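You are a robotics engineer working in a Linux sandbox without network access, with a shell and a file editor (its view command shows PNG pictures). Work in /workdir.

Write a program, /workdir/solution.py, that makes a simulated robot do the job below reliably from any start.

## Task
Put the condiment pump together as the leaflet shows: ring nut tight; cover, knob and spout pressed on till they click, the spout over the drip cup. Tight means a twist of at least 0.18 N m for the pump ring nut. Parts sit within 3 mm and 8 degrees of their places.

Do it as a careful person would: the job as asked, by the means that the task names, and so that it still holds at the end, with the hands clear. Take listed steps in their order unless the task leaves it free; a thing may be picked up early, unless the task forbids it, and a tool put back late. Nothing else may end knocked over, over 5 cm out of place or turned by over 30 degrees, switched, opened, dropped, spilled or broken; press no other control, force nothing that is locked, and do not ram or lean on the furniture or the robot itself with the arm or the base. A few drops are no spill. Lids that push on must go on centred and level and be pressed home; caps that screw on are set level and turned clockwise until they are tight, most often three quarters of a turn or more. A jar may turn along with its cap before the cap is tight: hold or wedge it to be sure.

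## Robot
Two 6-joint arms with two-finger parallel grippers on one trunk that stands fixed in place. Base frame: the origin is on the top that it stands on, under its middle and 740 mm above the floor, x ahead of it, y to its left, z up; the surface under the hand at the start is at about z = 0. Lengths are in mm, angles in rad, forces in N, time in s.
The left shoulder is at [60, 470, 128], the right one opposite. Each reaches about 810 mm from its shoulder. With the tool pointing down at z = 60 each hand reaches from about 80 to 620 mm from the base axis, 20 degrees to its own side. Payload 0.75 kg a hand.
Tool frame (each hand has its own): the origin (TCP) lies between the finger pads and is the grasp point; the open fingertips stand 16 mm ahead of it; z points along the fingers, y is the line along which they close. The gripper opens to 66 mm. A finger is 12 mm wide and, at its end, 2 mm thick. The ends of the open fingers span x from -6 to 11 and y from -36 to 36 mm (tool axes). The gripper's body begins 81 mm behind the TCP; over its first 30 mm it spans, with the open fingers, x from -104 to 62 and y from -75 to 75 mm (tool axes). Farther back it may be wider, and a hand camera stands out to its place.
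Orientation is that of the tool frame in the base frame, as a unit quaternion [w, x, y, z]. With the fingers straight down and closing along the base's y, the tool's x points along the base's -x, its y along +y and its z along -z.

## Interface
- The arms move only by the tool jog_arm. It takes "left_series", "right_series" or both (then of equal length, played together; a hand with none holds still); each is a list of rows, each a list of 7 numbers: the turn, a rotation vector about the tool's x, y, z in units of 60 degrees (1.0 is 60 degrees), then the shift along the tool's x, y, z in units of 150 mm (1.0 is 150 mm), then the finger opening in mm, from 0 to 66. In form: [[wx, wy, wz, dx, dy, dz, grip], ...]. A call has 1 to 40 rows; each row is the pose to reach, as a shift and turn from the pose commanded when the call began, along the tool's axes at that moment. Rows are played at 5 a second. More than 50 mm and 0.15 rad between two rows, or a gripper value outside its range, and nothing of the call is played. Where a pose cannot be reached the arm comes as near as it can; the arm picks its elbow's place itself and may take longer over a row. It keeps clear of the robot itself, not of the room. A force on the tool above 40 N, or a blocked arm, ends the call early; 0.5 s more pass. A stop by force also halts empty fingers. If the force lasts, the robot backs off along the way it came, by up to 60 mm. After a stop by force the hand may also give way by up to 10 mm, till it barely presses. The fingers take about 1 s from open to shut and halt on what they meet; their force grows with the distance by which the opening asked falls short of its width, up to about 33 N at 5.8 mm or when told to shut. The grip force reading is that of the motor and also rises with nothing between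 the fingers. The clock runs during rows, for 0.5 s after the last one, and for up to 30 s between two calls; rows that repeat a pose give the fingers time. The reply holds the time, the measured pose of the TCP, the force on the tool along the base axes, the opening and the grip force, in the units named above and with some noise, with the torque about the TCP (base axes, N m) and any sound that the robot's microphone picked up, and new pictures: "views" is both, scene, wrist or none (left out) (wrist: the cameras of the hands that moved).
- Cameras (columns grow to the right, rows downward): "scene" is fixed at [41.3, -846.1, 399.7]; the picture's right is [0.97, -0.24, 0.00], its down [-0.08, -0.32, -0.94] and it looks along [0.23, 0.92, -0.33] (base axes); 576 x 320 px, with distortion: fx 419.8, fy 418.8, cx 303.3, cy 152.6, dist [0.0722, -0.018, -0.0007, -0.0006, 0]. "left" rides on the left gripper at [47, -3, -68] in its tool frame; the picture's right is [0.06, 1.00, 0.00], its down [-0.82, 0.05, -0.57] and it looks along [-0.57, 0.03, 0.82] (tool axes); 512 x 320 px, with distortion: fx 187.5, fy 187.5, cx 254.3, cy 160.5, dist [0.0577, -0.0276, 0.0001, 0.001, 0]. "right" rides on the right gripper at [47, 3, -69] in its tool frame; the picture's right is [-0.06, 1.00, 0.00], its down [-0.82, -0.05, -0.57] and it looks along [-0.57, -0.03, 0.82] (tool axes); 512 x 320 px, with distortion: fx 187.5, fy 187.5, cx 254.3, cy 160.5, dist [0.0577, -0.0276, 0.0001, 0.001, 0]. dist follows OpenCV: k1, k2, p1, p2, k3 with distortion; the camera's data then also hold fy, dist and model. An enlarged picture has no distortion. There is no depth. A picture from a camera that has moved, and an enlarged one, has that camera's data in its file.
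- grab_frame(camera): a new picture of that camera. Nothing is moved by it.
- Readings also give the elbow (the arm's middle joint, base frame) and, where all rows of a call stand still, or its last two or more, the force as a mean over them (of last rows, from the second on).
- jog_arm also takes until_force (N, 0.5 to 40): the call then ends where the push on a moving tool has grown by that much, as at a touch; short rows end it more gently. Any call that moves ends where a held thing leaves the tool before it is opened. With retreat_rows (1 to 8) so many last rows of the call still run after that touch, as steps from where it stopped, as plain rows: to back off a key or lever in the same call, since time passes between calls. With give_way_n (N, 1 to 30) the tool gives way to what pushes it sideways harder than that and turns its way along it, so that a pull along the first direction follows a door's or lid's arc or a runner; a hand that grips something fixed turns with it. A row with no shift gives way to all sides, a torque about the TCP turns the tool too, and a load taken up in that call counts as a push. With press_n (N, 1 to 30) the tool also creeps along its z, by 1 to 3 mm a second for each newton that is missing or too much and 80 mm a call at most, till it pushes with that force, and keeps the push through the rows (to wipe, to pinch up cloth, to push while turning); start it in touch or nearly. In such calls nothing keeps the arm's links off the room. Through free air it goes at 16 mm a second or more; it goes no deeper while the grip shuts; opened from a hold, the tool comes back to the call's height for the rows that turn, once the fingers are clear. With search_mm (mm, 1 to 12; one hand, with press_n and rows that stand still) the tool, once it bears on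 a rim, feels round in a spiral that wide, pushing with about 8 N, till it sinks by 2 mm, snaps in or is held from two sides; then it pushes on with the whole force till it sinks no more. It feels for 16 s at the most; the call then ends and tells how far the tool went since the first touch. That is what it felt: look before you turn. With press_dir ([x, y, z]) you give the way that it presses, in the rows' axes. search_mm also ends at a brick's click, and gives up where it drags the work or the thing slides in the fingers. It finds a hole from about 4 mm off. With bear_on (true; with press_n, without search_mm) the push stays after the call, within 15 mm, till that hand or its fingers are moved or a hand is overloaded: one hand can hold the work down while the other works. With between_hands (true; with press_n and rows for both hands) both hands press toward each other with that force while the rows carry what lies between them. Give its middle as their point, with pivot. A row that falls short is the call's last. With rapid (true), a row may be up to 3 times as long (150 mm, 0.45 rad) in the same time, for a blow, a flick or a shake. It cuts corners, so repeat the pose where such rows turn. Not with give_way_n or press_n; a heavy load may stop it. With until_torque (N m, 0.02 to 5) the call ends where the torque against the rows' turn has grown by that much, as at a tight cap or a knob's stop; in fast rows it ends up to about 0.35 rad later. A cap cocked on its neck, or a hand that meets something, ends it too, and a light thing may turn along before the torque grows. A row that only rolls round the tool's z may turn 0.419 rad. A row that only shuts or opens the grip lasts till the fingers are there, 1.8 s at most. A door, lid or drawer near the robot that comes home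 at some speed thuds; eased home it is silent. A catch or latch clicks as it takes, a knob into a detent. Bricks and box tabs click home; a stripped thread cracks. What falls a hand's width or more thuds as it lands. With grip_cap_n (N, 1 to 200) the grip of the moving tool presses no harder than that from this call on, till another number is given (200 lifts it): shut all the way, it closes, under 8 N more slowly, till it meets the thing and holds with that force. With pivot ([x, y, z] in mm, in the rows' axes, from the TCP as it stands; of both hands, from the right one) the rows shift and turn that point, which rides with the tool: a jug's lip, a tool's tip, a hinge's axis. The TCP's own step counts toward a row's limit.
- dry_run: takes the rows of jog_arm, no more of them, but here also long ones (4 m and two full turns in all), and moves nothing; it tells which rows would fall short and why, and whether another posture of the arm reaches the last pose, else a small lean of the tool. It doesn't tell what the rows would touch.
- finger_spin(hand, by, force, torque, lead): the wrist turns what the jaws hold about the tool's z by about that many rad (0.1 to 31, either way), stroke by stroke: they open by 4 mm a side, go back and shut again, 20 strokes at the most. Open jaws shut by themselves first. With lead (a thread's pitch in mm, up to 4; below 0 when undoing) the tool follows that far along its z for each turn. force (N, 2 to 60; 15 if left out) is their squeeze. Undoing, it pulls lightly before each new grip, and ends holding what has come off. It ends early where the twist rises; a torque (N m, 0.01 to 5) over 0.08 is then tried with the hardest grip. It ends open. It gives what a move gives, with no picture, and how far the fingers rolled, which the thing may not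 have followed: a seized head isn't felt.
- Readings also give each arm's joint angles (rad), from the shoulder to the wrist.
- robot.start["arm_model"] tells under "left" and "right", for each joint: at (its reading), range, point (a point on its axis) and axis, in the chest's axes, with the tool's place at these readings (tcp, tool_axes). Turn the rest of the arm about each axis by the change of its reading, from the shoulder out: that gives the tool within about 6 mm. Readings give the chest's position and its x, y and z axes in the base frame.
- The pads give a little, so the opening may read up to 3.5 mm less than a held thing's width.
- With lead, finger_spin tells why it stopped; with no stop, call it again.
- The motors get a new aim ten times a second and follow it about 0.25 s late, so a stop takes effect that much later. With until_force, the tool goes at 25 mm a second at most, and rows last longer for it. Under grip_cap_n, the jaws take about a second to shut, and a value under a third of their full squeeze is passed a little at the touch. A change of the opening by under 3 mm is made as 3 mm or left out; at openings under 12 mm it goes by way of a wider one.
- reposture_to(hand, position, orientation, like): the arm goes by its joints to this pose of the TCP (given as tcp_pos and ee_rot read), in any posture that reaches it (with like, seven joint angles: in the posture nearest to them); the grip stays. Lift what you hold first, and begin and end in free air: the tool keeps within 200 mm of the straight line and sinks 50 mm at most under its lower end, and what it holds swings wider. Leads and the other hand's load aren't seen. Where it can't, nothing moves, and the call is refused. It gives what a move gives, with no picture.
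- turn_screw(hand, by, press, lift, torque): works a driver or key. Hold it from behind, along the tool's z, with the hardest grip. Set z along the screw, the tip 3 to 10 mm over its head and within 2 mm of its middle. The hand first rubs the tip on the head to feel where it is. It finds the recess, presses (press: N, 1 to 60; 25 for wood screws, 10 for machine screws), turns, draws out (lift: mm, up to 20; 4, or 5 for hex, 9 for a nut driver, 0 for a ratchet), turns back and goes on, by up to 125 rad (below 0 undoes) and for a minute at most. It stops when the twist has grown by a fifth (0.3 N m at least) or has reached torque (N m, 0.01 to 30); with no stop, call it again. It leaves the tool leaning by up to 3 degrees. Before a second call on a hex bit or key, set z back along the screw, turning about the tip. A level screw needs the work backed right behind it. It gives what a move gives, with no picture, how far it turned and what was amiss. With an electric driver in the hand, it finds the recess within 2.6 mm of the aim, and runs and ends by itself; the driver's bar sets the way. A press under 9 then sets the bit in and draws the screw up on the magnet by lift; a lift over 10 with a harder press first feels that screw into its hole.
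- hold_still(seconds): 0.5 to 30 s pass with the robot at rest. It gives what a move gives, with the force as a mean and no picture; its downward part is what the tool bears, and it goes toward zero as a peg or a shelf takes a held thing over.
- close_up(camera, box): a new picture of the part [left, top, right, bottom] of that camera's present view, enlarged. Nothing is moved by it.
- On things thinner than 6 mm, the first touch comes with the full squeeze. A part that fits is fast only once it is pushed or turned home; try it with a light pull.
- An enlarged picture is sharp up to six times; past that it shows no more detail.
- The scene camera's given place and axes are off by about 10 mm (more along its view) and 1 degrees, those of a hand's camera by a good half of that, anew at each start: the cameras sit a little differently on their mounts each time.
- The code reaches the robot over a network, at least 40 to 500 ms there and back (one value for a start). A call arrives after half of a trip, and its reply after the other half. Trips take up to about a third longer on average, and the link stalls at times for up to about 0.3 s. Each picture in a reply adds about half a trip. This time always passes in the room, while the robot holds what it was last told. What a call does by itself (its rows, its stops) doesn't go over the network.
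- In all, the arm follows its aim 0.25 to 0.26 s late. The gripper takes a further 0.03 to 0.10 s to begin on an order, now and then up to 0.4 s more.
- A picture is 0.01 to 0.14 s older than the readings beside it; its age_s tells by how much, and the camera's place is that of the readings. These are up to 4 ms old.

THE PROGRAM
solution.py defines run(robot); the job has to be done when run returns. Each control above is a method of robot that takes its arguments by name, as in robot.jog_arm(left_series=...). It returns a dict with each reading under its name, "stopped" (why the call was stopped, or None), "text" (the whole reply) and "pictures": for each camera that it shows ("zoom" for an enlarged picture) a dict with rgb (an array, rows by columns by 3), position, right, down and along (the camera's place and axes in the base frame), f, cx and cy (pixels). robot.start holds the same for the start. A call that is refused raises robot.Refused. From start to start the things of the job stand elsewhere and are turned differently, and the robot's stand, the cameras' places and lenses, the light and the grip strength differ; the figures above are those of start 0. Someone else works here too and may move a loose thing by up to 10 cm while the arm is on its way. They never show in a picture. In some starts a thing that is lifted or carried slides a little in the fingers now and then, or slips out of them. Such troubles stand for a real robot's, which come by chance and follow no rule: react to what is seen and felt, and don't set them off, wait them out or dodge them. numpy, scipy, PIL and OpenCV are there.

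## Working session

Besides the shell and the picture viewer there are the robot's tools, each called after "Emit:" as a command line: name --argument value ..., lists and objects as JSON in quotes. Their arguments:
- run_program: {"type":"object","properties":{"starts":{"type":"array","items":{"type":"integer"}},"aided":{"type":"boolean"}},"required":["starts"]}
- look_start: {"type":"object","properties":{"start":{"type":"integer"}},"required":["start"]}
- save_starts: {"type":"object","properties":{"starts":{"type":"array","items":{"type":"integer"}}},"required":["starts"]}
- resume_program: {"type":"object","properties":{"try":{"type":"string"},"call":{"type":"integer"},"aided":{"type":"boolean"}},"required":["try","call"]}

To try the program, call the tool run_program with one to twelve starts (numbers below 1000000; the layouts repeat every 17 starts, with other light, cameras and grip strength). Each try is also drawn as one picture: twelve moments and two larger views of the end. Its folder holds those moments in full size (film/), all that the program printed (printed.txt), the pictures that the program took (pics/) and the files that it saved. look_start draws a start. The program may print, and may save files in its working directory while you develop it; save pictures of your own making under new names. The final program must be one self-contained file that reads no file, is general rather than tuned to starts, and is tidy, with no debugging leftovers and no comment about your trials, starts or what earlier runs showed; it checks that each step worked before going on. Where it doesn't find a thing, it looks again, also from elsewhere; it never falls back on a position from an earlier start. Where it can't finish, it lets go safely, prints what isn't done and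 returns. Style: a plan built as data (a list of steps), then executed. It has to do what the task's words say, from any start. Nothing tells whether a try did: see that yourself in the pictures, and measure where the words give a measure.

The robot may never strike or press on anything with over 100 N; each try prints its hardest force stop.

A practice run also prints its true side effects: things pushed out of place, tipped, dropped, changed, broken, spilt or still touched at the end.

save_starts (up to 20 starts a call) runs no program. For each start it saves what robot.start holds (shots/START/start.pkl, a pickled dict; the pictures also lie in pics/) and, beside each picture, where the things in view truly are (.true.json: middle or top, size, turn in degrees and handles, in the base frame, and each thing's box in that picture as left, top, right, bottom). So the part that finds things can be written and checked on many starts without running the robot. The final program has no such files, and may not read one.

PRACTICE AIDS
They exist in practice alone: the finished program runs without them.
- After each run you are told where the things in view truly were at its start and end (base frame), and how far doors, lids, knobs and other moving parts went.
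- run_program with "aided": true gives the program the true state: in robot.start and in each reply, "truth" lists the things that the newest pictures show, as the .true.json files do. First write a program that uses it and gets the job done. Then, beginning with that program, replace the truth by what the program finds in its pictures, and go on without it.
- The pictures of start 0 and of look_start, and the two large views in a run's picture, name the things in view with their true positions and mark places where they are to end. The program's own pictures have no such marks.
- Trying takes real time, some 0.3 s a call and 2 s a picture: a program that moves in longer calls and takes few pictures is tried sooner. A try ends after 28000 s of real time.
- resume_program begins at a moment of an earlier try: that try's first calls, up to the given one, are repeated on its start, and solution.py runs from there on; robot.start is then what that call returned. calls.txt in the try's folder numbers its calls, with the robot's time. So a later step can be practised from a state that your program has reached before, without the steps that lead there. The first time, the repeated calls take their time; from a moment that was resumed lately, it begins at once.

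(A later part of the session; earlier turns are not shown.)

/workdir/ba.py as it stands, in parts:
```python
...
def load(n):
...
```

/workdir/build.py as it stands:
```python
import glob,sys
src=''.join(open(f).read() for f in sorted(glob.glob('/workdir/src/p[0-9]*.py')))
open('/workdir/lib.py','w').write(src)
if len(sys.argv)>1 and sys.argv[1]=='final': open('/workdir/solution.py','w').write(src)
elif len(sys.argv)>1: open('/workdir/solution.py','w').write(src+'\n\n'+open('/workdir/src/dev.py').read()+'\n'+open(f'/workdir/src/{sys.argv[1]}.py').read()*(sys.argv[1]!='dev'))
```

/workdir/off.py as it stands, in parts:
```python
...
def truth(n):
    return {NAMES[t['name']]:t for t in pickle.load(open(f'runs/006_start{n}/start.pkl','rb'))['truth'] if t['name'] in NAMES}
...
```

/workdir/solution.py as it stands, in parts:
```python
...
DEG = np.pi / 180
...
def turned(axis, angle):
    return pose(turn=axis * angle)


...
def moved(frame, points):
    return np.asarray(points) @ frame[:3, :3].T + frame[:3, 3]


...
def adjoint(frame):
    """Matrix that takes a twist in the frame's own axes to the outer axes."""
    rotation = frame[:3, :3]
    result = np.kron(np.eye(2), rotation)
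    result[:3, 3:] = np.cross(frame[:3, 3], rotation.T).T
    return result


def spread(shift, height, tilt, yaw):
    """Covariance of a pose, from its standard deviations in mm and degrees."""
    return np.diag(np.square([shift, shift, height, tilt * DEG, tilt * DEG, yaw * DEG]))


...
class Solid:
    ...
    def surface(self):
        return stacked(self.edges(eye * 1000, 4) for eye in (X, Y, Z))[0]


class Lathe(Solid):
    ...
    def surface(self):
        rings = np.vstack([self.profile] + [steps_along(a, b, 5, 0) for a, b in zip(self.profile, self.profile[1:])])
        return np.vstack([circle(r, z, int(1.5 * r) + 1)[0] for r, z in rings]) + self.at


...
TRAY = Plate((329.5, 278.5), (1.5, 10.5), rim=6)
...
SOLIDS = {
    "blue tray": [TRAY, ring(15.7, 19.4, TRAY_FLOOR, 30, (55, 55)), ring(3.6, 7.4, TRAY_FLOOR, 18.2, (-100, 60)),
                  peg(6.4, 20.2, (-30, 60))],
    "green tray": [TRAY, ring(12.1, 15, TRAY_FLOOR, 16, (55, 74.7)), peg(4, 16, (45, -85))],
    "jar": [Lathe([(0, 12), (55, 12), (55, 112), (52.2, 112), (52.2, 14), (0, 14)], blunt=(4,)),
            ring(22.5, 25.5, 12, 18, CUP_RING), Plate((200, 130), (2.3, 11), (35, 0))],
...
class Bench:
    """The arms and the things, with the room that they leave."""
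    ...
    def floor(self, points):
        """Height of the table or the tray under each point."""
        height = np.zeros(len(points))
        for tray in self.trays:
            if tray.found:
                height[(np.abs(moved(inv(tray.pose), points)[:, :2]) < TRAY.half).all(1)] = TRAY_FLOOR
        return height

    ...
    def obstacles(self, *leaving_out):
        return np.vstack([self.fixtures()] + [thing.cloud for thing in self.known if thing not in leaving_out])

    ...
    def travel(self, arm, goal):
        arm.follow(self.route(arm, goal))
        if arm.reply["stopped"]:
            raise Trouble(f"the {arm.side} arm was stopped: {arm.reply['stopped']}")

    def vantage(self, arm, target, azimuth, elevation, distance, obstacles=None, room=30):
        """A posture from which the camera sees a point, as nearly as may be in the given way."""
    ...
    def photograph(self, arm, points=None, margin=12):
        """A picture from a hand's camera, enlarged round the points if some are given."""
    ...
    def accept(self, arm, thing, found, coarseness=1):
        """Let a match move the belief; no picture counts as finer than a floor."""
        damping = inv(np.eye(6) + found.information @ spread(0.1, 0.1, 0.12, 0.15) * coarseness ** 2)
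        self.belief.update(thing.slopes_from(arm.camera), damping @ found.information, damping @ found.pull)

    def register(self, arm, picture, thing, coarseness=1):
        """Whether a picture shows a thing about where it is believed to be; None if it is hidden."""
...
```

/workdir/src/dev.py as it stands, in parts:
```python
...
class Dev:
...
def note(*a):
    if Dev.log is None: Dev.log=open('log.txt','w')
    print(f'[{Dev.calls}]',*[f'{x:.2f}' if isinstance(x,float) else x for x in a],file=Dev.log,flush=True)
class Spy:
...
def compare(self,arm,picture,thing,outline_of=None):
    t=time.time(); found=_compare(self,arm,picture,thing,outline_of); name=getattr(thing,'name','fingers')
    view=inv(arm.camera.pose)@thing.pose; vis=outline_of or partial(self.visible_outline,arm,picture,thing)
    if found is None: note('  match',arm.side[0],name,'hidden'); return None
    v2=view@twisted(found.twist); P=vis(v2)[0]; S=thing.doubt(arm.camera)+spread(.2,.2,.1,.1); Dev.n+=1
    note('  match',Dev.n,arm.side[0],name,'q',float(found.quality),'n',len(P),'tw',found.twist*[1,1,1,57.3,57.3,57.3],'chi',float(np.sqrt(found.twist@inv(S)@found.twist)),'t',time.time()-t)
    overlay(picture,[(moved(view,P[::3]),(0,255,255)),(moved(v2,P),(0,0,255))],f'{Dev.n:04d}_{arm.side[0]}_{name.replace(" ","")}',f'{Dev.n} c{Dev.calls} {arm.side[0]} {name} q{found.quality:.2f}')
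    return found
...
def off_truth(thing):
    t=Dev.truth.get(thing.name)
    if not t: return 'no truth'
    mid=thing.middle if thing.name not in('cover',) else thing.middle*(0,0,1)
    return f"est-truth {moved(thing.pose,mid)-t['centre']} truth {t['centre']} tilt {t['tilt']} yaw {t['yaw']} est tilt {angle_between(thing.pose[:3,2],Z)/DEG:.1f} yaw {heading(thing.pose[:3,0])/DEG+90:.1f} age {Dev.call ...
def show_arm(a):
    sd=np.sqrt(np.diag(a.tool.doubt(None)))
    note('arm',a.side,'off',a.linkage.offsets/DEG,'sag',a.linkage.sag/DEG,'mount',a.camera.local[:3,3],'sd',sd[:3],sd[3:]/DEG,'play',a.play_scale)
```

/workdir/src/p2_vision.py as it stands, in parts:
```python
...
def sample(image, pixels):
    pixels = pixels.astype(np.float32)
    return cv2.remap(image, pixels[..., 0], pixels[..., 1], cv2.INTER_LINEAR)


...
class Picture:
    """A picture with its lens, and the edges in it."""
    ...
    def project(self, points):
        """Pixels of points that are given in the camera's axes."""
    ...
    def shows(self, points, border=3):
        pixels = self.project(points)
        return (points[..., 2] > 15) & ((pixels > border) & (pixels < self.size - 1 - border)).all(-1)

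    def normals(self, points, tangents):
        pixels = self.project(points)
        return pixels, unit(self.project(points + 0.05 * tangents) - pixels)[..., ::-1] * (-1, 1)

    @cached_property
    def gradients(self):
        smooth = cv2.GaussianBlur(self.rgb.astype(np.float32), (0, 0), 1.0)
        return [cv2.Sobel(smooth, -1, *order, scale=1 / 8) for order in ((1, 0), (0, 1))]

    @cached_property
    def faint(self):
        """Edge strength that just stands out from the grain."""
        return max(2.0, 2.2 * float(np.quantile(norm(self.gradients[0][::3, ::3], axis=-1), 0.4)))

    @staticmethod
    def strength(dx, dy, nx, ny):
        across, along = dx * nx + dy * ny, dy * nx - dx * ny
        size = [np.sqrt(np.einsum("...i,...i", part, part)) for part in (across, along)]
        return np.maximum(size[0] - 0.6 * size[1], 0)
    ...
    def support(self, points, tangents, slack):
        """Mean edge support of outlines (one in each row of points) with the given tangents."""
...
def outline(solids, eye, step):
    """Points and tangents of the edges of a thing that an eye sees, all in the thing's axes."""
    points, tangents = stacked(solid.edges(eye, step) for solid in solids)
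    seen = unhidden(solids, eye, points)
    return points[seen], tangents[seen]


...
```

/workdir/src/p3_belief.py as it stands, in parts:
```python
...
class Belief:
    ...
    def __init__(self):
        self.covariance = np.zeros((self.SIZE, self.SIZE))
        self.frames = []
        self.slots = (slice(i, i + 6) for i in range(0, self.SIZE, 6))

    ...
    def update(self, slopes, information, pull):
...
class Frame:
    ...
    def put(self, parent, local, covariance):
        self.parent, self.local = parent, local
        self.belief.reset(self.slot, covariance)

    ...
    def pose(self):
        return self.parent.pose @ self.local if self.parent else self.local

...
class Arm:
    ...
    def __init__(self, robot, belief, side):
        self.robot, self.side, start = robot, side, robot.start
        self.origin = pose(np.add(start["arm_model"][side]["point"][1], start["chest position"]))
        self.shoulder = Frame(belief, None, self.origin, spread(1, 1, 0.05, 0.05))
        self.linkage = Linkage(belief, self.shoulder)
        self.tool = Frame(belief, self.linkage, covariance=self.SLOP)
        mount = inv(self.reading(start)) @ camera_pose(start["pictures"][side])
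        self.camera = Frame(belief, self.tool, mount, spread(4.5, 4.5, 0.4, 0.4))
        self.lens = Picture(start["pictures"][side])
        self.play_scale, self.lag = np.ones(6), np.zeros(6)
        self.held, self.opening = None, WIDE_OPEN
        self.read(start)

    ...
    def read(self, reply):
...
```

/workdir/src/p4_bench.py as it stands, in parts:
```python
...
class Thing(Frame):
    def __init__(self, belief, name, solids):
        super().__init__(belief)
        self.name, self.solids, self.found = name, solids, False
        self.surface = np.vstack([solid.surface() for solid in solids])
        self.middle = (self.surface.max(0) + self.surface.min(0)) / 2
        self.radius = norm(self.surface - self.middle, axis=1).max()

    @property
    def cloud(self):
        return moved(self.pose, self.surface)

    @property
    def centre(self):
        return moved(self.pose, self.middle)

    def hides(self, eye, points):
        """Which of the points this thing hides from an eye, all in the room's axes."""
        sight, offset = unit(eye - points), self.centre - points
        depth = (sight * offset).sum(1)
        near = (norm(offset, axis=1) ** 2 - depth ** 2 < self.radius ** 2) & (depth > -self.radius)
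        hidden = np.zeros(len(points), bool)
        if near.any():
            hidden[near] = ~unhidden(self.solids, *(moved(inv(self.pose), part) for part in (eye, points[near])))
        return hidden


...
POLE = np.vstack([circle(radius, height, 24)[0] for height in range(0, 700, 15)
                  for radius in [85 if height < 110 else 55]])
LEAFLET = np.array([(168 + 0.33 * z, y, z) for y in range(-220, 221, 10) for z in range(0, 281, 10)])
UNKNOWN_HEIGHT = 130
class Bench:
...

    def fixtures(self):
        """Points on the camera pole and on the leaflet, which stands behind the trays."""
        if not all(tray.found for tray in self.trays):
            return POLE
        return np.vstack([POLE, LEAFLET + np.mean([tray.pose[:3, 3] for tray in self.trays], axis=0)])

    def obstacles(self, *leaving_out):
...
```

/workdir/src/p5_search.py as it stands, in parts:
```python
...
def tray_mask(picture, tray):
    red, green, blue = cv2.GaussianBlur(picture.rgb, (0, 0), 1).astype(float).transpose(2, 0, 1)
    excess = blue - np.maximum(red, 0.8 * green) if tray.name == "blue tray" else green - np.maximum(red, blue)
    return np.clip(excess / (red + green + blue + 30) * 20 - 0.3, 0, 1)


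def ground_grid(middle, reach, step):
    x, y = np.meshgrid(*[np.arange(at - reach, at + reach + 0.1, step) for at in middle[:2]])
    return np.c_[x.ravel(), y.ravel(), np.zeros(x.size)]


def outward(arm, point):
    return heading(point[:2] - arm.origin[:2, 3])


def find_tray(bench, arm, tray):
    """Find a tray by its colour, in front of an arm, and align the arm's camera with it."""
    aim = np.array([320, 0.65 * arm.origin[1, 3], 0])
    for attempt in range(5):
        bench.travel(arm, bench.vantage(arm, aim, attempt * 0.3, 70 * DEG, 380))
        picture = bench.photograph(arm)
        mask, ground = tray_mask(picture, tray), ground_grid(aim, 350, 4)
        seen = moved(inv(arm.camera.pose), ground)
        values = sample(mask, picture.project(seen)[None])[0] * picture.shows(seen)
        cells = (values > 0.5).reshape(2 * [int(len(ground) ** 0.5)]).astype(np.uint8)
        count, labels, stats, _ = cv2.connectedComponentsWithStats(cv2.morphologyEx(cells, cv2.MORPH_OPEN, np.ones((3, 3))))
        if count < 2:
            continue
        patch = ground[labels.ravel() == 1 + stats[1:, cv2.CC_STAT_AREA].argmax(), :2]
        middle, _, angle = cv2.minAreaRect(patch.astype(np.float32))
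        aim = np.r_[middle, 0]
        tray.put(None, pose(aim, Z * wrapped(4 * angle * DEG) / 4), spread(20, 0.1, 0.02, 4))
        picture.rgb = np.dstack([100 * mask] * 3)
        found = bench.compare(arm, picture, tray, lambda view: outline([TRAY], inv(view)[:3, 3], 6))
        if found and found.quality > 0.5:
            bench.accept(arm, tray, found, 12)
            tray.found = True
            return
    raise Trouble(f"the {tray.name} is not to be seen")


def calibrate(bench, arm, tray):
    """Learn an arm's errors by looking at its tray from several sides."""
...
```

View /workdir/v/a.png

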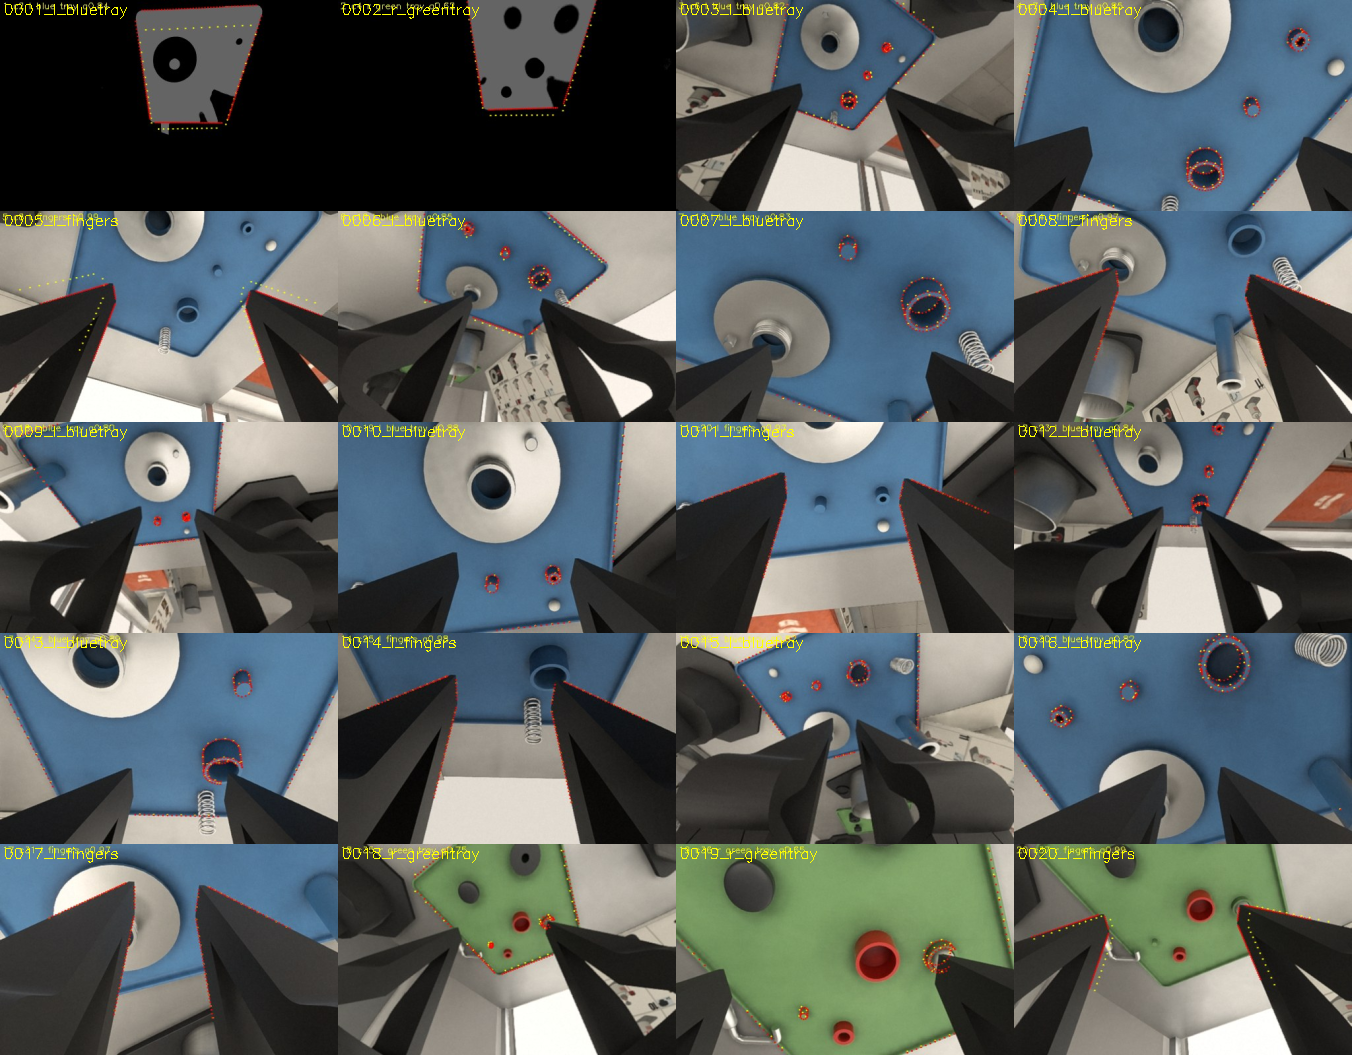

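```bash
cd /workdir; cat >> src/p5_search.py <<'EOF'


def yaws(step):
    return [turned(Z, angle * DEG) for angle in np.arange(0, 360, step)]


def resting(thing, turn):
    """The pose in which a thing, turned so, touches the floor with its middle over the origin."""
    middle = moved(turn, thing.middle) if abs(turn[2, 2]) < 0.9 else np.zeros(3)
    return pose(-np.r_[middle[:2], moved(turn, thing.surface)[:, 2].min()]) @ turn


def rests(thing, fallen):
    """The poses in which a thing may be met, with how far it may lean from them (degrees)."""
    if thing.name == "spout":
        leans = [turned(Y, 7 * DEG)] + [turned(X, side * 90 * DEG) for side in (1, -1)]
        return [(yaw @ resting(thing, lean), 6) for lean in leans for yaw in yaws(12)]
    if thing.name == "jar":
        return [(yaw, 0.05) for yaw in yaws(15)]
    found = [(np.eye(4), 2 if thing.name == "plunger" else 0.2)]
    if fallen and thing.name != "ball":
        found += [(yaw @ resting(thing, turned(Y, 90 * DEG)), 4) for yaw in yaws(12) if thing.name != "cover"]
        found += [(resting(thing, turned(Y, np.pi)), 1)]
    return found


def scan(bench, arm, picture, thing, poses, places, step, count):
    """Edge support of a thing for each pose at each place; places lie step mm apart."""
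    to_camera, eye = inv(arm.camera.pose), arm.camera.pose[:3, 3]
    scores = np.zeros((len(poses), len(places)))
    tiles = np.unique(np.floor((places - places.min(0))[:, :2] / 70), axis=0, return_inverse=True)[1]
    for tile in range(tiles.max() + 1):
        here = places[tiles == tile]
        grain = norm(here.mean(0) - eye) / picture.focal[0]
        slack = int(2 ** np.clip(np.round(np.log2(0.7 * step / grain)), 0, 4))
        for i, rest in enumerate(poses):
            points, tangents = outline(thing.solids, moved(inv(rest), eye - here.mean(0)), 10 * thing.radius / count)
            scores[i, tiles == tile] = picture.support(moved(to_camera, moved(rest, points) + here[:, None]),
                                                       tangents @ (to_camera @ rest)[:3, :3].T, slack)
    return scores


def has_tone(picture, thing, points):
    """Whether points in the camera's axes have the colour of a thing."""
    colours = sample(picture.smooth, picture.project(points)[None])[0]
    light = colours.max(1) / np.quantile(picture.smooth[::8, ::8].max(-1), 0.8)
    grey = np.ptp(colours, axis=1) < 0.25 * colours.max(1) + 8
    tones = {"red": colours[:, 0] > 1.4 * colours[:, 1:].max(1) + 5, "dark": grey & (light < 0.65),
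             "pale": grey & (light > 0.55)}
    return tones.get(TONES.get(thing.name), light > 0)


TONES = {"cup": "red", "collar": "red", "nut": "dark", "knob": "dark", "ball": "pale"}


def candidates(bench, arm, picture, thing, aim, reach, fallen):
    """The likeliest poses of a thing near a point, each with its score and its lean."""
    places = ground_grid(aim, reach, 3)
    places[:, 2] = bench.floor(places)
    middles = places + Z * thing.middle[2] * (not fallen and thing.name != "spout")
    seen = moved(inv(arm.camera.pose), middles)
    keep = picture.shows(seen, 10) & has_tone(picture, thing, seen)
    taken = cKDTree(bench.obstacles(thing, *bench.trays)[:, :2])
    keep[keep] = taken.query(places[keep, :2])[0] > np.abs(thing.surface[:, 1]).max() - 3
    if not keep.any():
        return []
    places, options = places[keep], rests(thing, fallen)
    scores = scan(bench, arm, picture, thing, [rest for rest, _ in options], places, 3, 50)
    found = []
    for _ in range(2):
        i, j = np.unravel_index(scores.argmax(), scores.shape)
        found.append((scores[i, j], pose(places[j]) @ options[i][0], options[i][1]))
        scores[:, norm(places - places[j], axis=1) < 10] = 0
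    return found


def suppose(thing, guess, lean):
    """Put a thing where a scan sees it."""
    upright = abs(guess[2, 2]) > 0.9
    yaw = 4 if thing.name in KEYED or not upright else 0.01
    own_axes = adjoint(inv(guess) @ pose(guess[:3, 3]))
    thing.put(None, guess, own_axes @ spread(3, 0.3 + 0.7 * lean, lean, yaw) @ own_axes.T)


KEYED = ("jar", "cover", "spout")


def examine(bench, arm, thing, guess, lean):
    """Take a close look at a supposed thing; gives the match, if any."""
    suppose(thing, guess, lean)
    picture = bench.photograph(arm, thing.cloud)
    if thing.name == "cover":
        poses = [guess @ yaw for yaw in yaws(6)]
        scores = scan(bench, arm, picture, thing, poses, ground_grid(np.zeros(3), 2, 1), 2, 400)
        suppose(thing, poses[scores.max(1).argmax()], lean)
    return bench.compare(arm, picture, thing)
EOF
python3 - <<'EOF'
s=open('/workdir/src/p2_vision.py').read()
s=s.replace('''    @cached_property
    def gradients(self):
        smooth = cv2.GaussianBlur(self.rgb.astype(np.float32), (0, 0), 1.0)
        return [cv2.Sobel(smooth, -1''','''    @cached_property
    def smooth(self):
        return cv2.GaussianBlur(self.rgb.astype(np.float32), (0, 0), 1.0)

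    @cached_property
    def gradients(self):
        return [cv2.Sobel(self.smooth, -1''')
open('/workdir/src/p2_vision.py','w').write(s)
s=open('/workdir/src/p5_search.py').read()
s=s.replace("cv2.GaussianBlur(picture.rgb, (0, 0), 1).astype(float).transpose(2, 0, 1)","picture.smooth.transpose(2, 0, 1)").replace("picture.rgb = np.dstack([100 * mask] * 3)","picture.smooth = np.dstack([100 * mask] * 3)")
s=s.replace("scores = scan(bench, arm, picture, thing, poses, ground_grid(np.zeros(3), 2, 1), 2, 400)","scores = scan(bench, arm, picture, thing, yaws(6), ground_grid(guess[:3, 3], 2, 1) + Z * guess[2, 3], 2, 400)").replace("        poses = [guess @ yaw for yaw in yaws(6)]\n","").replace("suppose(thing, poses[scores.max(1).argmax()], lean)","suppose(thing, guess @ yaws(6)[scores.max(1).argmax()], lean)")
open('/workdir/src/p5_search.py','w').write(s)
s=open('/workdir/src/p3_belief.py').read()
s=s.replace("self.slots = (slice(i, i + 6) for i in range(0, self.SIZE, 6))","self.slots = iter([slice(i, i + 6) for i in range(0, self.SIZE, 6)])").replace("spread(4.5, 4.5, 0.4, 0.4)","spread(4.5, 4.5, 0.5, 0.5)")
open('/workdir/src/p3_belief.py','w').write(s)
EOF
cat >> src/dev.py <<'EOF'
import io,zlib
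class _P(pickle.Pickler):
    def persistent_id(s,o): return 'robot' if isinstance(o,Spy) else None
    def reducer_override(s,o):
        if isinstance(o,Picture): return _pic,({k:v for k,v in o.__dict__.items() if k in('rgb','size','focal','middle','distortion')},)
        if isinstance(o,Solid):
            for k,v in SOLIDS.items():
                for i,x in enumerate(v):
                    if x is o: return _solid,(k,i)
        return NotImplemented
def _solid(k,i): return SOLIDS[k][i]
def _pic(d):
    p=Picture.__new__(Picture); p.__dict__.update(d); p.maps={}; return p
def freeze(o):
    f=io.BytesIO(); _P(f).dump(o); return zlib.compress(f.getvalue(),1)
def thaw(b,robot=None):
    class U(pickle.Unpickler):
        def persistent_load(s,i): return robot
        def find_class(s,m,n): return globals()[n] if n in globals() and not m.startswith(('numpy','scipy','builtins')) else super().find_class(m,n)
    return U(io.BytesIO(zlib.decompress(b))).load()
import sys,types
if __name__ not in sys.modules or getattr(sys.modules[__name__],'Bench',None) is not Bench:
    _m=types.ModuleType('soldev'); sys.modules['soldev']=_m
    for _k,_v in list(globals().items()):
        if isinstance(_v,(type,types.FunctionType)) and getattr(_v,'__module__',None)==__name__: _v.__module__='soldev'; setattr(_m,_k,_v)
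EOF
cat > src/x1.py <<'EOF'
def run(robot):
    robot=Spy(robot); b=Bench(robot); data=[]
    for arm,tray in zip(b.arms,b.trays): find_tray(b,arm,tray)
    for arm,tray in zip(b.arms,b.trays):
        calibrate(b,arm,tray); note(off_truth(tray)); show_arm(arm)
    mid=np.mean([t.pose[:3,3] for t in b.trays],axis=0)
    for arm,tray,names in zip(b.arms,b.trays,(['jar','cover','barrel','spring','ball'],['jar','cup','nut','knob','plunger','collar','spout'])):
        s=np.sign(arm.origin[1,3]); c=tray.pose[:3,3]
        aims=[mid+(20,0,40)]+[c+(x,s*y,0) for x,y in((90,-90),(90,100),(-60,100),(-60,-90),(-200,-130),(-190,40))]
        for k,aim in enumerate(aims):
            b.travel(arm,b.vantage(arm,aim,outward(arm,aim),58*DEG,290))
            wide=b.photograph(arm); b.register(arm,wide,tray,5)
            pic=b.photograph(arm,aim[None],125)
            rec=dict(side=arm.side,aim=aim,state=freeze((b,wide,pic)),zooms=[]); data.append(rec)
            for name in (names[:1] if k==0 else names[1:]):
                th=b.things[name]
                if th.found:
                    b.register(arm,b.photograph(arm,th.cloud),th); continue
                t=time.time(); cs=candidates(b,arm,pic,th,aim,190,False); t=time.time()-t
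                for sc,guess,lean in cs[:1]:
                    if sc<.3: continue
                    f=examine(b,arm,th,guess,lean)
                    tr=Dev.truth.get(name); err=norm((moved(th.pose,th.middle)-tr['centre'])[:2]) if tr else -1
                    note('CAND',k,name,'score',float(sc),'second',float(cs[1][0]),'q',float(f.quality) if f else 0.,'err',float(err),'t',t,'ov',Dev.n)
                    if name=='jar' and f and f.quality>.5: b.accept(arm,th,f); th.found=True; note(off_truth(th))
        b.travel(arm,b.vantage(arm,c,0,70*DEG,380))
        show_arm(arm)
    pickle.dump((data,Dev.truth),open('data.pkl','wb'))
    print('done',Dev.calls,time.time()-Dev.t0)
EOF
python3 build.py x1; python3 - <<'EOF'
import os; os.environ['OMP_NUM_THREADS']='1'
import sys; os.chdir('/tmp/fk'); sys.path.insert(0,'/workdir')
from solution import *
class R:
    class Refused(Exception): pass
    start=pickle.load(open('/workdir/shots/0/start.pkl','rb'))
    def close_up(s,camera,box): return dict(text='',pictures={'zoom':s.start['pictures'][camera]})
    def grab_frame(s,camera): return s.start
b=Bench(Spy(R())); arm=b.arms[1]; pic=b.photograph(arm)
x=freeze((b,pic)); print(len(x)); b2,p=thaw(x)
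for n in ['jar','cover','cup','nut','spout','ball','plunger']:
    t=time.time(); c=candidates(b,arm,pic,b.things[n],np.array([330,-290,0]),190,False); print(n,[(round(x[0],2),x[1][:3,3]) for x in c],time.time()-t)
    if c: examine(b,arm,b.things[n],*c[0][1:])
EOF
```

```text
1027508
jar [(np.float64(0.48), array([ 305., -309.,    0.])), (np.float64(0.48), array([ 500., -309.,    0.]))] 3.2732765674591064
cover [(np.float64(0.54), array([ 518., -177.,    0.])), (np.float64(0.5), array([ 509., -186.,    0.]))] 0.20143938064575195
cup [(np.float64(0.88), array([ 404., -336.,    0.])), (np.float64(0.64), array([ 392., -333.,    0.]))] 0.008182048797607422
nut [(np.float64(0.69), array([ 518., -168.,    0.])), (np.float64(0.48), array([ 509., -153.,    0.]))] 0.029749393463134766
spout [(np.float64(0.7), array([ 491.  , -198.  ,    1.14])), (np.float64(0.64), array([ 302.  , -312.  ,    1.14]))] 8.178674459457397
ball [(np.float64(0.75), array([ 404., -237.,    0.])), (np.float64(0.73), array([ 359., -420.,    0.]))] 0.04081225395202637
plunger [(np.float64(0.73), array([ 302., -306.,    0.])), (np.float64(0.67), array([ 377., -246.,    0.]))] 0.09506773948669434
```

Emit:
run_program --starts '[0,1,7,8,9,10,3,12]' --aided true

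```text
start 0: the program crashed; ended at 121 s after 69 calls; force stops 0; side effects: none; picture: runs/012_start0/film.png
truly, at the start (base frame, mm): pump jar middle [285.0, 31.0, 56.0], turned -115.0 degrees; pump barrel middle [390.0, 241.0, 62.0], turned -124.0 degrees; pump spring middle [372.0, 428.0, 32.0], turned 150.0 degrees; pump plunger middle [382.0, -220.0, 49.0], turned 90.0 degrees; portion collar middle [315.0, -286.0, 12.0], turned 153.0 degrees; drip cup middle [414.0, -305.0, 19.0], turned 70.0 degrees; pump cover middle [249.0, 284.0, 20.0], turned -107.0 degrees; pump ring nut middle [204.0, -225.0, 17.0], turned 57.0 degrees; pump knob middle [237.0, -356.0, 18.0], turned -2.0 degrees; pump spout middle [344.0, -369.0, 30.0], turned -110.0 degrees; condiment pump leaflet middle [597.0, 10.0, 133.0], turned -90.0 degrees; green drying tray middle [327.0, -295.0, 8.0], turned -90.0 degrees; blue drying tray middle [327.0, 315.0, 15.0], turned -90.0 degrees
truly, at the end (base frame, mm): pump jar middle [285.0, 31.0, 56.0], turned -115.0 degrees; pump barrel middle [390.0, 241.0, 62.0], turned -124.0 degrees; pump spring middle [372.0, 428.0, 32.0], turned 150.0 degrees; pump plunger middle [382.0, -220.0, 49.0], turned 90.0 degrees; portion collar middle [315.0, -286.0, 12.0], turned 153.0 degrees; drip cup middle [414.0, -305.0, 19.0], turned 70.0 degrees; pump cover middle [249.0, 284.0, 20.0], turned -107.0 degrees; pump ring nut middle [204.0, -225.0, 17.0], turned 57.0 degrees; pump knob middle [237.0, -356.0, 18.0], turned -2.0 degrees; pump spout middle [344.0, -369.0, 30.0], turned -110.0 degrees; green drying tray middle [327.0, -295.0, 8.0], turned -90.0 degrees; condiment pump leaflet middle [597.0, 10.0, 133.0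], turned -90.0 degrees; blue drying tray middle [327.0, 315.0, 15.0], turned -90.0 degrees
Traceback (most recent call last):
  File "solution.py", line 1200, in run
    rec=dict(side=arm.side,aim=aim,state=freeze((b,wide,pic)),zooms=[]); data.append(rec)
                                         ~~~~~~^^^^^^^^^^^^^^
  File "solution.py", line 1175, in freeze
    f=io.BytesIO(); _P(f).dump(o); return zlib.compress(f.getvalue(),1)
                    ~~~~~~~~~~^^^
_pickle.PicklingError: Can't pickle <class '<run_path>.Bench'>: import of module '<run_path>' failed

start 1: the program crashed; ended at 104 s after 68 calls; force stops 0; side effects: none; picture: runs/012_start1/film.png
truly, at the start (base frame, mm): pump jar middle [339.0, -60.0, 56.0], turned -120.0 degrees; pump barrel middle [330.0, 333.0, 62.0], turned -90.0 degrees; valve ball middle [137.0, 137.0, 7.0], turned -12.0 degrees; pump spring middle [408.0, 247.0, 32.0], turned 83.0 degrees; pump plunger middle [382.0, -270.0, 49.0], turned 90.0 degrees; portion collar middle [279.0, -418.0, 12.0], turned -29.0 degrees; drip cup middle [429.0, -393.0, 19.0], turned 11.0 degrees; pump cover middle [221.0, 206.0, 20.0], turned -1.0 degrees; pump ring nut middle [274.0, -275.0, 17.0], turned 120.0 degrees; pump knob middle [184.0, -341.0, 18.0], turned 35.0 degrees; pump spout middle [399.0, -490.0, 15.0], turned -99.0 degrees; green drying tray middle [327.0, -345.0, 8.0], turned -90.0 degrees; blue drying tray middle [327.0, 265.0, 15.0], turned -90.0 degrees
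truly, at the end (base frame, mm): pump jar middle [339.0, -60.0, 56.0], turned -120.0 degrees; pump barrel middle [330.0, 333.0, 62.0], turned -90.0 degrees; valve ball middle [137.0, 137.0, 7.0], turned -12.0 degrees; pump spring middle [408.0, 247.0, 32.0], turned 83.0 degrees; pump plunger middle [382.0, -270.0, 49.0], turned 90.0 degrees; portion collar middle [279.0, -418.0, 12.0], turned -29.0 degrees; drip cup middle [429.0, -393.0, 19.0], turned 11.0 degrees; pump cover middle [221.0, 206.0, 20.0], turned -1.0 degrees; pump ring nut middle [274.0, -275.0, 17.0], turned 120.0 degrees; pump knob middle [184.0, -341.0, 18.0], turned 35.0 degrees; pump spout middle [399.0, -490.0, 15.0], turned -99.0 degrees; green drying tray middle [327.0, -345.0, 8.0], turned -90.0 degrees; blue drying tray middle [327.0, 265.0, 15.0], turned -90.0 degrees; condiment pump leaflet middle [597.0, -40.0, 133.0], turned -90.0 degrees
Traceback (most recent call last):
  File "solution.py", line 1200, in run
    rec=dict(side=arm.side,aim=aim,state=freeze((b,wide,pic)),zooms=[]); data.append(rec)
                                         ~~~~~~^^^^^^^^^^^^^^
  File "solution.py", line 1175, in freeze
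    f=io.BytesIO(); _P(f).dump(o); return zlib.compress(f.getvalue(),1)
                    ~~~~~~~~~~^^^
_pickle.PicklingError: Can't pickle <class '<run_path>.Bench'>: import of module '<run_path>' failed

start 7: the program crashed; ended at 109 s after 67 calls; force stops 0; side effects: none; picture: runs/012_start7/film.png
truly, at the start (base frame, mm): pump jar middle [288.0, 84.0, 56.0], turned -72.0 degrees; pump barrel middle [456.0, 284.0, 62.0], turned -141.0 degrees; valve ball middle [229.0, 471.0, 11.0], turned 104.0 degrees; pump spring middle [452.0, 410.0, 32.0], turned 173.0 degrees; pump plunger middle [353.0, -170.0, 49.0], turned 84.0 degrees; portion collar middle [377.0, -307.0, 12.0], turned 130.0 degrees; drip cup middle [309.0, -222.0, 19.0], turned -22.0 degrees; pump cover middle [272.0, 315.0, 20.0], turned -55.0 degrees; pump ring nut middle [209.0, -156.0, 17.0], turned -96.0 degrees; pump knob middle [192.0, -274.0, 18.0], turned 16.0 degrees; pump spout middle [303.0, -388.0, 14.0], turned -120.0 degrees; green drying tray middle [291.0, -239.0, 8.0], turned -96.0 degrees; condiment pump leaflet middle [597.0, 60.0, 133.0], turned -90.0 degrees; blue drying tray middle [327.0, 365.0, 15.0], turned -90.0 degrees
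truly, at the end (base frame, mm): pump jar middle [288.0, 84.0, 56.0], turned -72.0 degrees; pump barrel middle [456.0, 284.0, 62.0], turned -141.0 degrees; valve ball middle [229.0, 471.0, 11.0], turned 104.0 degrees; pump spring middle [452.0, 410.0, 32.0], turned 173.0 degrees; pump plunger middle [353.0, -170.0, 49.0], turned 84.0 degrees; portion collar middle [377.0, -307.0, 12.0], turned 130.0 degrees; drip cup middle [309.0, -222.0, 19.0], turned -22.0 degrees; pump cover middle [272.0, 315.0, 20.0], turned -55.0 degrees; pump ring nut middle [209.0, -156.0, 17.0], turned -96.0 degrees; pump knob middle [192.0, -274.0, 18.0], turned 16.0 degrees; pump spout middle [303.0, -388.0, 14.0], turned -120.0 degrees; green drying tray middle [291.0, -239.0, 8.0], turned -96.0 degrees; blue drying tray middle [327.0, 365.0, 15.0], turned -90.0 degrees; condiment pump leaflet middle [597.0, 60.0, 133.0], turned -90.0 degrees
Traceback (most recent call last):
  File "solution.py", line 1200, in run
    rec=dict(side=arm.side,aim=aim,state=freeze((b,wide,pic)),zooms=[]); data.append(rec)
                                         ~~~~~~^^^^^^^^^^^^^^
  File "solution.py", line 1175, in freeze
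    f=io.BytesIO(); _P(f).dump(o); return zlib.compress(f.getvalue(),1)
                    ~~~~~~~~~~^^^
_pickle.PicklingError: Can't pickle <class '<run_path>.Bench'>: import of module '<run_path>' failed

start 8: the program crashed; ended at 109 s after 69 calls; force stops 0; side effects: none; picture: runs/012_start8/film.png
truly, at the start (base frame, mm): pump jar middle [296.0, 6.0, 56.0], turned -74.0 degrees; pump barrel middle [318.0, 424.0, 62.0], turned -139.0 degrees; valve ball middle [236.0, 429.0, 11.0], turned -74.0 degrees; pump spring middle [430.0, 318.0, 32.0], turned -50.0 degrees; pump plunger middle [382.0, -220.0, 49.0], turned 90.0 degrees; portion collar middle [312.0, -220.0, 12.0], turned 90.0 degrees; drip cup middle [360.0, -280.0, 19.0], turned 48.0 degrees; pump cover middle [237.0, 270.0, 20.0], turned -27.0 degrees; pump ring nut middle [247.0, -242.0, 17.0], turned -91.0 degrees; pump knob middle [181.0, -337.0, 18.0], turned 21.0 degrees; pump spout middle [391.0, -432.0, 15.0], turned -150.0 degrees; green drying tray middle [327.0, -295.0, 8.0], turned -90.0 degrees; condiment pump leaflet middle [597.0, 10.0, 133.0], turned -90.0 degrees; blue drying tray middle [327.0, 315.0, 15.0], turned -90.0 degrees
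truly, at the end (base frame, mm): pump jar middle [296.0, 6.0, 56.0], turned -74.0 degrees; pump barrel middle [318.0, 424.0, 62.0], turned -139.0 degrees; valve ball middle [236.0, 429.0, 11.0], turned -74.0 degrees; pump spring middle [430.0, 318.0, 32.0], turned -50.0 degrees; pump plunger middle [382.0, -220.0, 49.0], turned 90.0 degrees; portion collar middle [312.0, -220.0, 12.0], turned 90.0 degrees; drip cup middle [360.0, -280.0, 19.0], turned 48.0 degrees; pump cover middle [237.0, 270.0, 20.0], turned -27.0 degrees; pump ring nut middle [247.0, -242.0, 17.0], turned -91.0 degrees; pump knob middle [181.0, -337.0, 18.0], turned 21.0 degrees; pump spout middle [391.0, -432.0, 15.0], turned -150.0 degrees; green drying tray middle [327.0, -295.0, 8.0], turned -90.0 degrees; blue drying tray middle [327.0, 315.0, 15.0], turned -90.0 degrees; condiment pump leaflet middle [597.0, 10.0, 133.0], turned -90.0 degrees
Traceback (most recent call last):
  File "solution.py", line 1200, in run
    rec=dict(side=arm.side,aim=aim,state=freeze((b,wide,pic)),zooms=[]); data.append(rec)
                                         ~~~~~~^^^^^^^^^^^^^^
  File "solution.py", line 1175, in freeze
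    f=io.BytesIO(); _P(f).dump(o); return zlib.compress(f.getvalue(),1)
                    ~~~~~~~~~~^^^
_pickle.PicklingError: Can't pickle <class '<run_path>.Bench'>: import of module '<run_path>' failed

start 9: the program crashed; ended at 110 s after 68 calls; force stops 0; side effects: none; picture: runs/012_start9/film.png
truly, at the start (base frame, mm): pump jar middle [307.0, -53.0, 56.0], turned -112.0 degrees; pump barrel middle [321.0, 337.0, 62.0], turned -25.0 degrees; valve ball middle [144.0, 177.0, 7.0], turned 59.0 degrees; pump spring middle [371.0, 188.0, 32.0], turned 22.0 degrees; pump plunger middle [382.0, -270.0, 49.0], turned 90.0 degrees; portion collar middle [434.0, -398.0, 12.0], turned -107.0 degrees; drip cup middle [462.0, -348.0, 19.0], turned -4.0 degrees; pump cover middle [249.0, 229.0, 20.0], turned 2.0 degrees; pump ring nut middle [212.0, -248.0, 17.0], turned -139.0 degrees; pump knob middle [180.0, -335.0, 18.0], turned 86.0 degrees; pump spout middle [442.0, -473.0, 12.0], turned 156.0 degrees; blue drying tray middle [327.0, 265.0, 15.0], turned -90.0 degrees; green drying tray middle [327.0, -345.0, 8.0], turned -90.0 degrees
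truly, at the end (base frame, mm): pump jar middle [307.0, -53.0, 56.0], turned -112.0 degrees; pump barrel middle [321.0, 337.0, 62.0], turned -25.0 degrees; valve ball middle [144.0, 177.0, 7.0], turned 59.0 degrees; pump spring middle [371.0, 188.0, 32.0], turned 22.0 degrees; pump plunger middle [382.0, -270.0, 49.0], turned 90.0 degrees; portion collar middle [434.0, -398.0, 12.0], turned -107.0 degrees; drip cup middle [462.0, -348.0, 19.0], turned -4.0 degrees; pump cover middle [249.0, 229.0, 20.0], turned 2.0 degrees; pump ring nut middle [212.0, -248.0, 17.0], turned -139.0 degrees; pump knob middle [180.0, -335.0, 18.0], turned 86.0 degrees; pump spout middle [442.0, -473.0, 12.0], turned 156.0 degrees; green drying tray middle [327.0, -345.0, 8.0], turned -90.0 degrees; blue drying tray middle [327.0, 265.0, 15.0], turned -90.0 degrees; condiment pump leaflet middle [597.0, -40.0, 133.0], turned -90.0 degrees
Traceback (most recent call last):
  File "solution.py", line 1200, in run
    rec=dict(side=arm.side,aim=aim,state=freeze((b,wide,pic)),zooms=[]); data.append(rec)
                                         ~~~~~~^^^^^^^^^^^^^^
  File "solution.py", line 1175, in freeze
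    f=io.BytesIO(); _P(f).dump(o); return zlib.compress(f.getvalue(),1)
                    ~~~~~~~~~~^^^
_pickle.PicklingError: Can't pickle <class '<run_path>.Bench'>: import of module '<run_path>' failed

start 10: the program crashed; ended at 137 s after 68 calls; force stops 0; side effects: none; picture: runs/012_start10/film.png
truly, at the start (base frame, mm): pump jar middle [367.0, 7.0, 56.0], turned -78.0 degrees; pump barrel middle [417.0, 416.0, 62.0], turned 34.0 degrees; valve ball middle [175.0, 177.0, 19.0], turned -142.0 degrees; pump spring middle [462.0, 363.0, 32.0], turned -99.0 degrees; pump plunger middle [382.0, -220.0, 49.0], turned 90.0 degrees; portion collar middle [290.0, -391.0, 12.0], turned -46.0 degrees; drip cup middle [322.0, -305.0, 19.0], turned 90.0 degrees; pump cover middle [272.0, 265.0, 20.0], turned -55.0 degrees; pump ring nut middle [74.0, -182.0, 13.0], turned 127.0 degrees; pump knob middle [180.0, -341.0, 18.0], turned -117.0 degrees; pump spout middle [384.0, -455.0, 9.0], turned 54.0 degrees; green drying tray middle [327.0, -295.0, 8.0], turned -90.0 degrees; condiment pump leaflet middle [597.0, 10.0, 133.0], turned -90.0 degrees; blue drying tray middle [327.0, 315.0, 15.0], turned -90.0 degrees
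truly, at the end (base frame, mm): pump jar middle [367.0, 7.0, 56.0], turned -78.0 degrees; pump barrel middle [417.0, 416.0, 62.0], turned 34.0 degrees; pump spring middle [462.0, 363.0, 32.0], turned -99.0 degrees; pump plunger middle [382.0, -220.0, 49.0], turned 90.0 degrees; portion collar middle [290.0, -391.0, 12.0], turned -46.0 degrees; drip cup middle [322.0, -305.0, 19.0], turned 90.0 degrees; pump cover middle [272.0, 265.0, 20.0], turned -55.0 degrees; pump ring nut middle [74.0, -182.0, 13.0], turned 127.0 degrees; pump knob middle [180.0, -341.0, 18.0], turned -117.0 degrees; pump spout middle [384.0, -455.0, 9.0], turned 54.0 degrees; green drying tray middle [327.0, -295.0, 8.0], turned -90.0 degrees; blue drying tray middle [327.0, 315.0, 15.0], turned -90.0 degrees; condiment pump leaflet middle [597.0, 10.0, 133.0], turned -90.0 degrees
Traceback (most recent call last):
  File "solution.py", line 1200, in run
    rec=dict(side=arm.side,aim=aim,state=freeze((b,wide,pic)),zooms=[]); data.append(rec)
                                         ~~~~~~^^^^^^^^^^^^^^
  File "solution.py", line 1175, in freeze
    f=io.BytesIO(); _P(f).dump(o); return zlib.compress(f.getvalue(),1)
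                    ~~~~~~~~~~^^^
_pickle.PicklingError: Can't pickle <class '<run_path>.Bench'>: import of module '<run_path>' failed

start 3: the program crashed; ended at 112 s after 68 calls; force stops 0; side effects: none; picture: runs/012_start3/film.png
truly, at the start (base frame, mm): pump jar middle [360.0, -45.0, 56.0], turned -94.0 degrees; pump barrel middle [320.0, 426.0, 62.0], turned -69.0 degrees; pump spring middle [448.0, 299.0, 32.0], turned 1.0 degrees; pump plunger middle [382.0, -220.0, 49.0], turned 90.0 degrees; portion collar middle [441.0, -329.0, 12.0], turned -97.0 degrees; drip cup middle [447.0, -249.0, 19.0], turned -143.0 degrees; pump cover middle [272.0, 265.0, 20.0], turned -55.0 degrees; pump ring nut middle [201.0, -201.0, 17.0], turned -54.0 degrees; pump knob middle [76.0, -294.0, 14.0], turned 113.0 degrees; pump spout middle [344.0, -369.0, 30.0], turned -110.0 degrees; green drying tray middle [327.0, -295.0, 8.0], turned -90.0 degrees; blue drying tray middle [327.0, 315.0, 15.0], turned -90.0 degrees
truly, at the end (base frame, mm): pump jar middle [360.0, -45.0, 56.0], turned -94.0 degrees; pump barrel middle [320.0, 426.0, 62.0], turned -69.0 degrees; pump spring middle [448.0, 299.0, 32.0], turned 1.0 degrees; pump plunger middle [382.0, -220.0, 49.0], turned 90.0 degrees; portion collar middle [441.0, -329.0, 12.0], turned -97.0 degrees; drip cup middle [447.0, -249.0, 19.0], turned -143.0 degrees; pump cover middle [272.0, 265.0, 20.0], turned -55.0 degrees; pump ring nut middle [201.0, -201.0, 17.0], turned -54.0 degrees; pump knob middle [76.0, -294.0, 14.0], turned 113.0 degrees; pump spout middle [344.0, -369.0, 30.0], turned -110.0 degrees; green drying tray middle [327.0, -295.0, 8.0], turned -90.0 degrees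; condiment pump leaflet middle [597.0, 10.0, 133.0], turned -90.0 degrees; blue drying tray middle [327.0, 315.0, 15.0], turned -90.0 degrees
Traceback (most recent call last):
  File "solution.py", line 1200, in run
    rec=dict(side=arm.side,aim=aim,state=freeze((b,wide,pic)),zooms=[]); data.append(rec)
                                         ~~~~~~^^^^^^^^^^^^^^
  File "solution.py", line 1175, in freeze
    f=io.BytesIO(); _P(f).dump(o); return zlib.compress(f.getvalue(),1)
                    ~~~~~~~~~~^^^
_pickle.PicklingError: Can't pickle <class '<run_path>.Bench'>: import of module '<run_path>' failed

start 12: the program crashed; ended at 128 s after 69 calls; force stops 0; side effects: none; picture: runs/012_start12/film.png
truly, at the start (base frame, mm): pump jar middle [336.0, 46.0, 56.0], turned -109.0 degrees; pump barrel middle [430.0, 425.0, 62.0], turned 170.0 degrees; pump spring middle [444.0, 288.0, 32.0], turned 96.0 degrees; pump plunger middle [382.0, -170.0, 49.0], turned 90.0 degrees; portion collar middle [421.0, -325.0, 12.0], turned 138.0 degrees; drip cup middle [448.0, -164.0, 19.0], turned -67.0 degrees; pump cover middle [272.0, 315.0, 20.0], turned -55.0 degrees; pump ring nut middle [237.0, -170.0, 17.0], turned -90.0 degrees; pump knob middle [199.0, -236.0, 18.0], turned -4.0 degrees; pump spout middle [346.0, -320.0, 32.0], turned -110.0 degrees; green drying tray middle [327.0, -245.0, 8.0], turned -90.0 degrees; condiment pump leaflet middle [597.0, 60.0, 133.0], turned -90.0 degrees; blue drying tray middle [327.0, 365.0, 15.0], turned -90.0 degrees
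truly, at the end (base frame, mm): pump jar middle [336.0, 46.0, 56.0], turned -109.0 degrees; pump barrel middle [430.0, 425.0, 62.0], turned 170.0 degrees; pump spring middle [444.0, 288.0, 32.0], turned 96.0 degrees; pump plunger middle [382.0, -170.0, 49.0], turned 90.0 degrees; portion collar middle [421.0, -325.0, 12.0], turned 138.0 degrees; drip cup middle [448.0, -164.0, 19.0], turned -67.0 degrees; pump cover middle [272.0, 315.0, 20.0], turned -55.0 degrees; pump ring nut middle [237.0, -170.0, 17.0], turned -90.0 degrees; pump knob middle [199.0, -236.0, 18.0], turned -4.0 degrees; pump spout middle [346.0, -320.0, 32.0], turned -110.0 degrees; green drying tray middle [327.0, -245.0, 8.0], turned -90.0 degrees; blue drying tray middle [327.0, 365.0, 15.0], turned -90.0 degrees; condiment pump leaflet middle [597.0, 60.0, 133.0], turned -90.0 degrees
Traceback (most recent call last):
  File "solution.py", line 1200, in run
    rec=dict(side=arm.side,aim=aim,state=freeze((b,wide,pic)),zooms=[]); data.append(rec)
                                         ~~~~~~^^^^^^^^^^^^^^
  File "solution.py", line 1175, in freeze
    f=io.BytesIO(); _P(f).dump(o); return zlib.compress(f.getvalue(),1)
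                    ~~~~~~~~~~^^^
_pickle.PicklingError: Can't pickle <class '<run_path>.Bench'>: import of module '<run_path>' failed
```

```bash
cd /workdir; python3 - <<'EOF'
s=open('/workdir/src/dev.py').read()
a=s.index("if __name__ not in sys.modules")
s=s[:a]+'''_m=types.ModuleType('soldev'); sys.modules['soldev']=_m
for _k,_v in list(globals().items()):
    if isinstance(_v,(type,types.FunctionType)) and getattr(_v,'__module__',None)==__name__: _v.__module__='soldev'; setattr(_m,_k,_v)
def guarded(f):
    def run(robot):
        import traceback
        try: f(Spy(robot))
        except Exception as e:
            note(traceback.format_exc()); print('EXC',repr(e)[:200])
        print('end',Dev.calls,round(time.time()-Dev.t0))
    return run
'''
open('/workdir/src/dev.py','w').write(s)
s=open('/workdir/src/x1.py').read()
s=s.replace("def run(robot):\n    robot=Spy(robot); ","@guarded\ndef run(robot):\n    ").replace("    print('done',Dev.calls,time.time()-Dev.t0)\n","")
open('/workdir/src/x1.py','w').write(s)
s=open('/workdir/src/p5_search.py').read()
s=s.replace("keep = picture.shows(seen, 10) & has_tone(picture, thing, seen)","keep = picture.shows(seen, 10) & has_tone(picture, thing, seen) & (places[:, 0] < bench.far_edge)")
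open('/workdir/src/p5_search.py','w').write(s)
s=open('/workdir/src/p4_bench.py').read()
s=s.replace('''    def fixtures(self):
        """Points on the camera pole and on the leaflet, which stands behind the trays."""
        if not all(tray.found for tray in self.trays):
            return POLE
        return np.vstack([POLE, LEAFLET + np.mean([tray.pose[:3, 3] for tray in self.trays], axis=0)])
''','''    @property
    def far_edge(self):
        return max(tray.pose[0, 3] for tray in self.trays) + TRAY.half[0] + 3

    def fixtures(self):
        """Points on the camera pole and on the leaflet, which stands behind the trays."""
        if not all(tray.found for tray in self.trays):
            return POLE
        return np.vstack([POLE, LEAFLET + (self.far_edge, np.mean([tray.pose[1, 3] for tray in self.trays]), 0)])
''').replace("(168 + 0.33 * z, y, z) for y in range(-220, 221, 10)","(0.33 * z, y, z) for y in range(-230, 231, 10)")
open('/workdir/src/p4_bench.py','w').write(s)
EOF
python3 build.py x1; python3 - <<'EOF'
import os; os.environ['OMP_NUM_THREADS']='1'
import runpy,pickle; os.chdir('/tmp/fk')
G=runpy.run_path('/workdir/solution.py')
class R:
    class Refused(Exception): pass
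    start=pickle.load(open('/workdir/shots/0/start.pkl','rb'))
    def grab_frame(s,camera): return s.start
b=G['Bench'](G['Spy'](R())); arm=b.arms[1]; pic=b.photograph(arm)
x=G['freeze']((b,pic)); print(len(x)); b2,p=G['thaw'](x); print(b2.arms[0].tool.pose)
EOF
```

```text
1027503
[[ -1.     0.01  -0.01 351.3 ]
 [  0.01   1.     0.02  34.4 ]
 [  0.01   0.02  -1.   222.5 ]
 [  0.     0.     0.     1.  ]]
```

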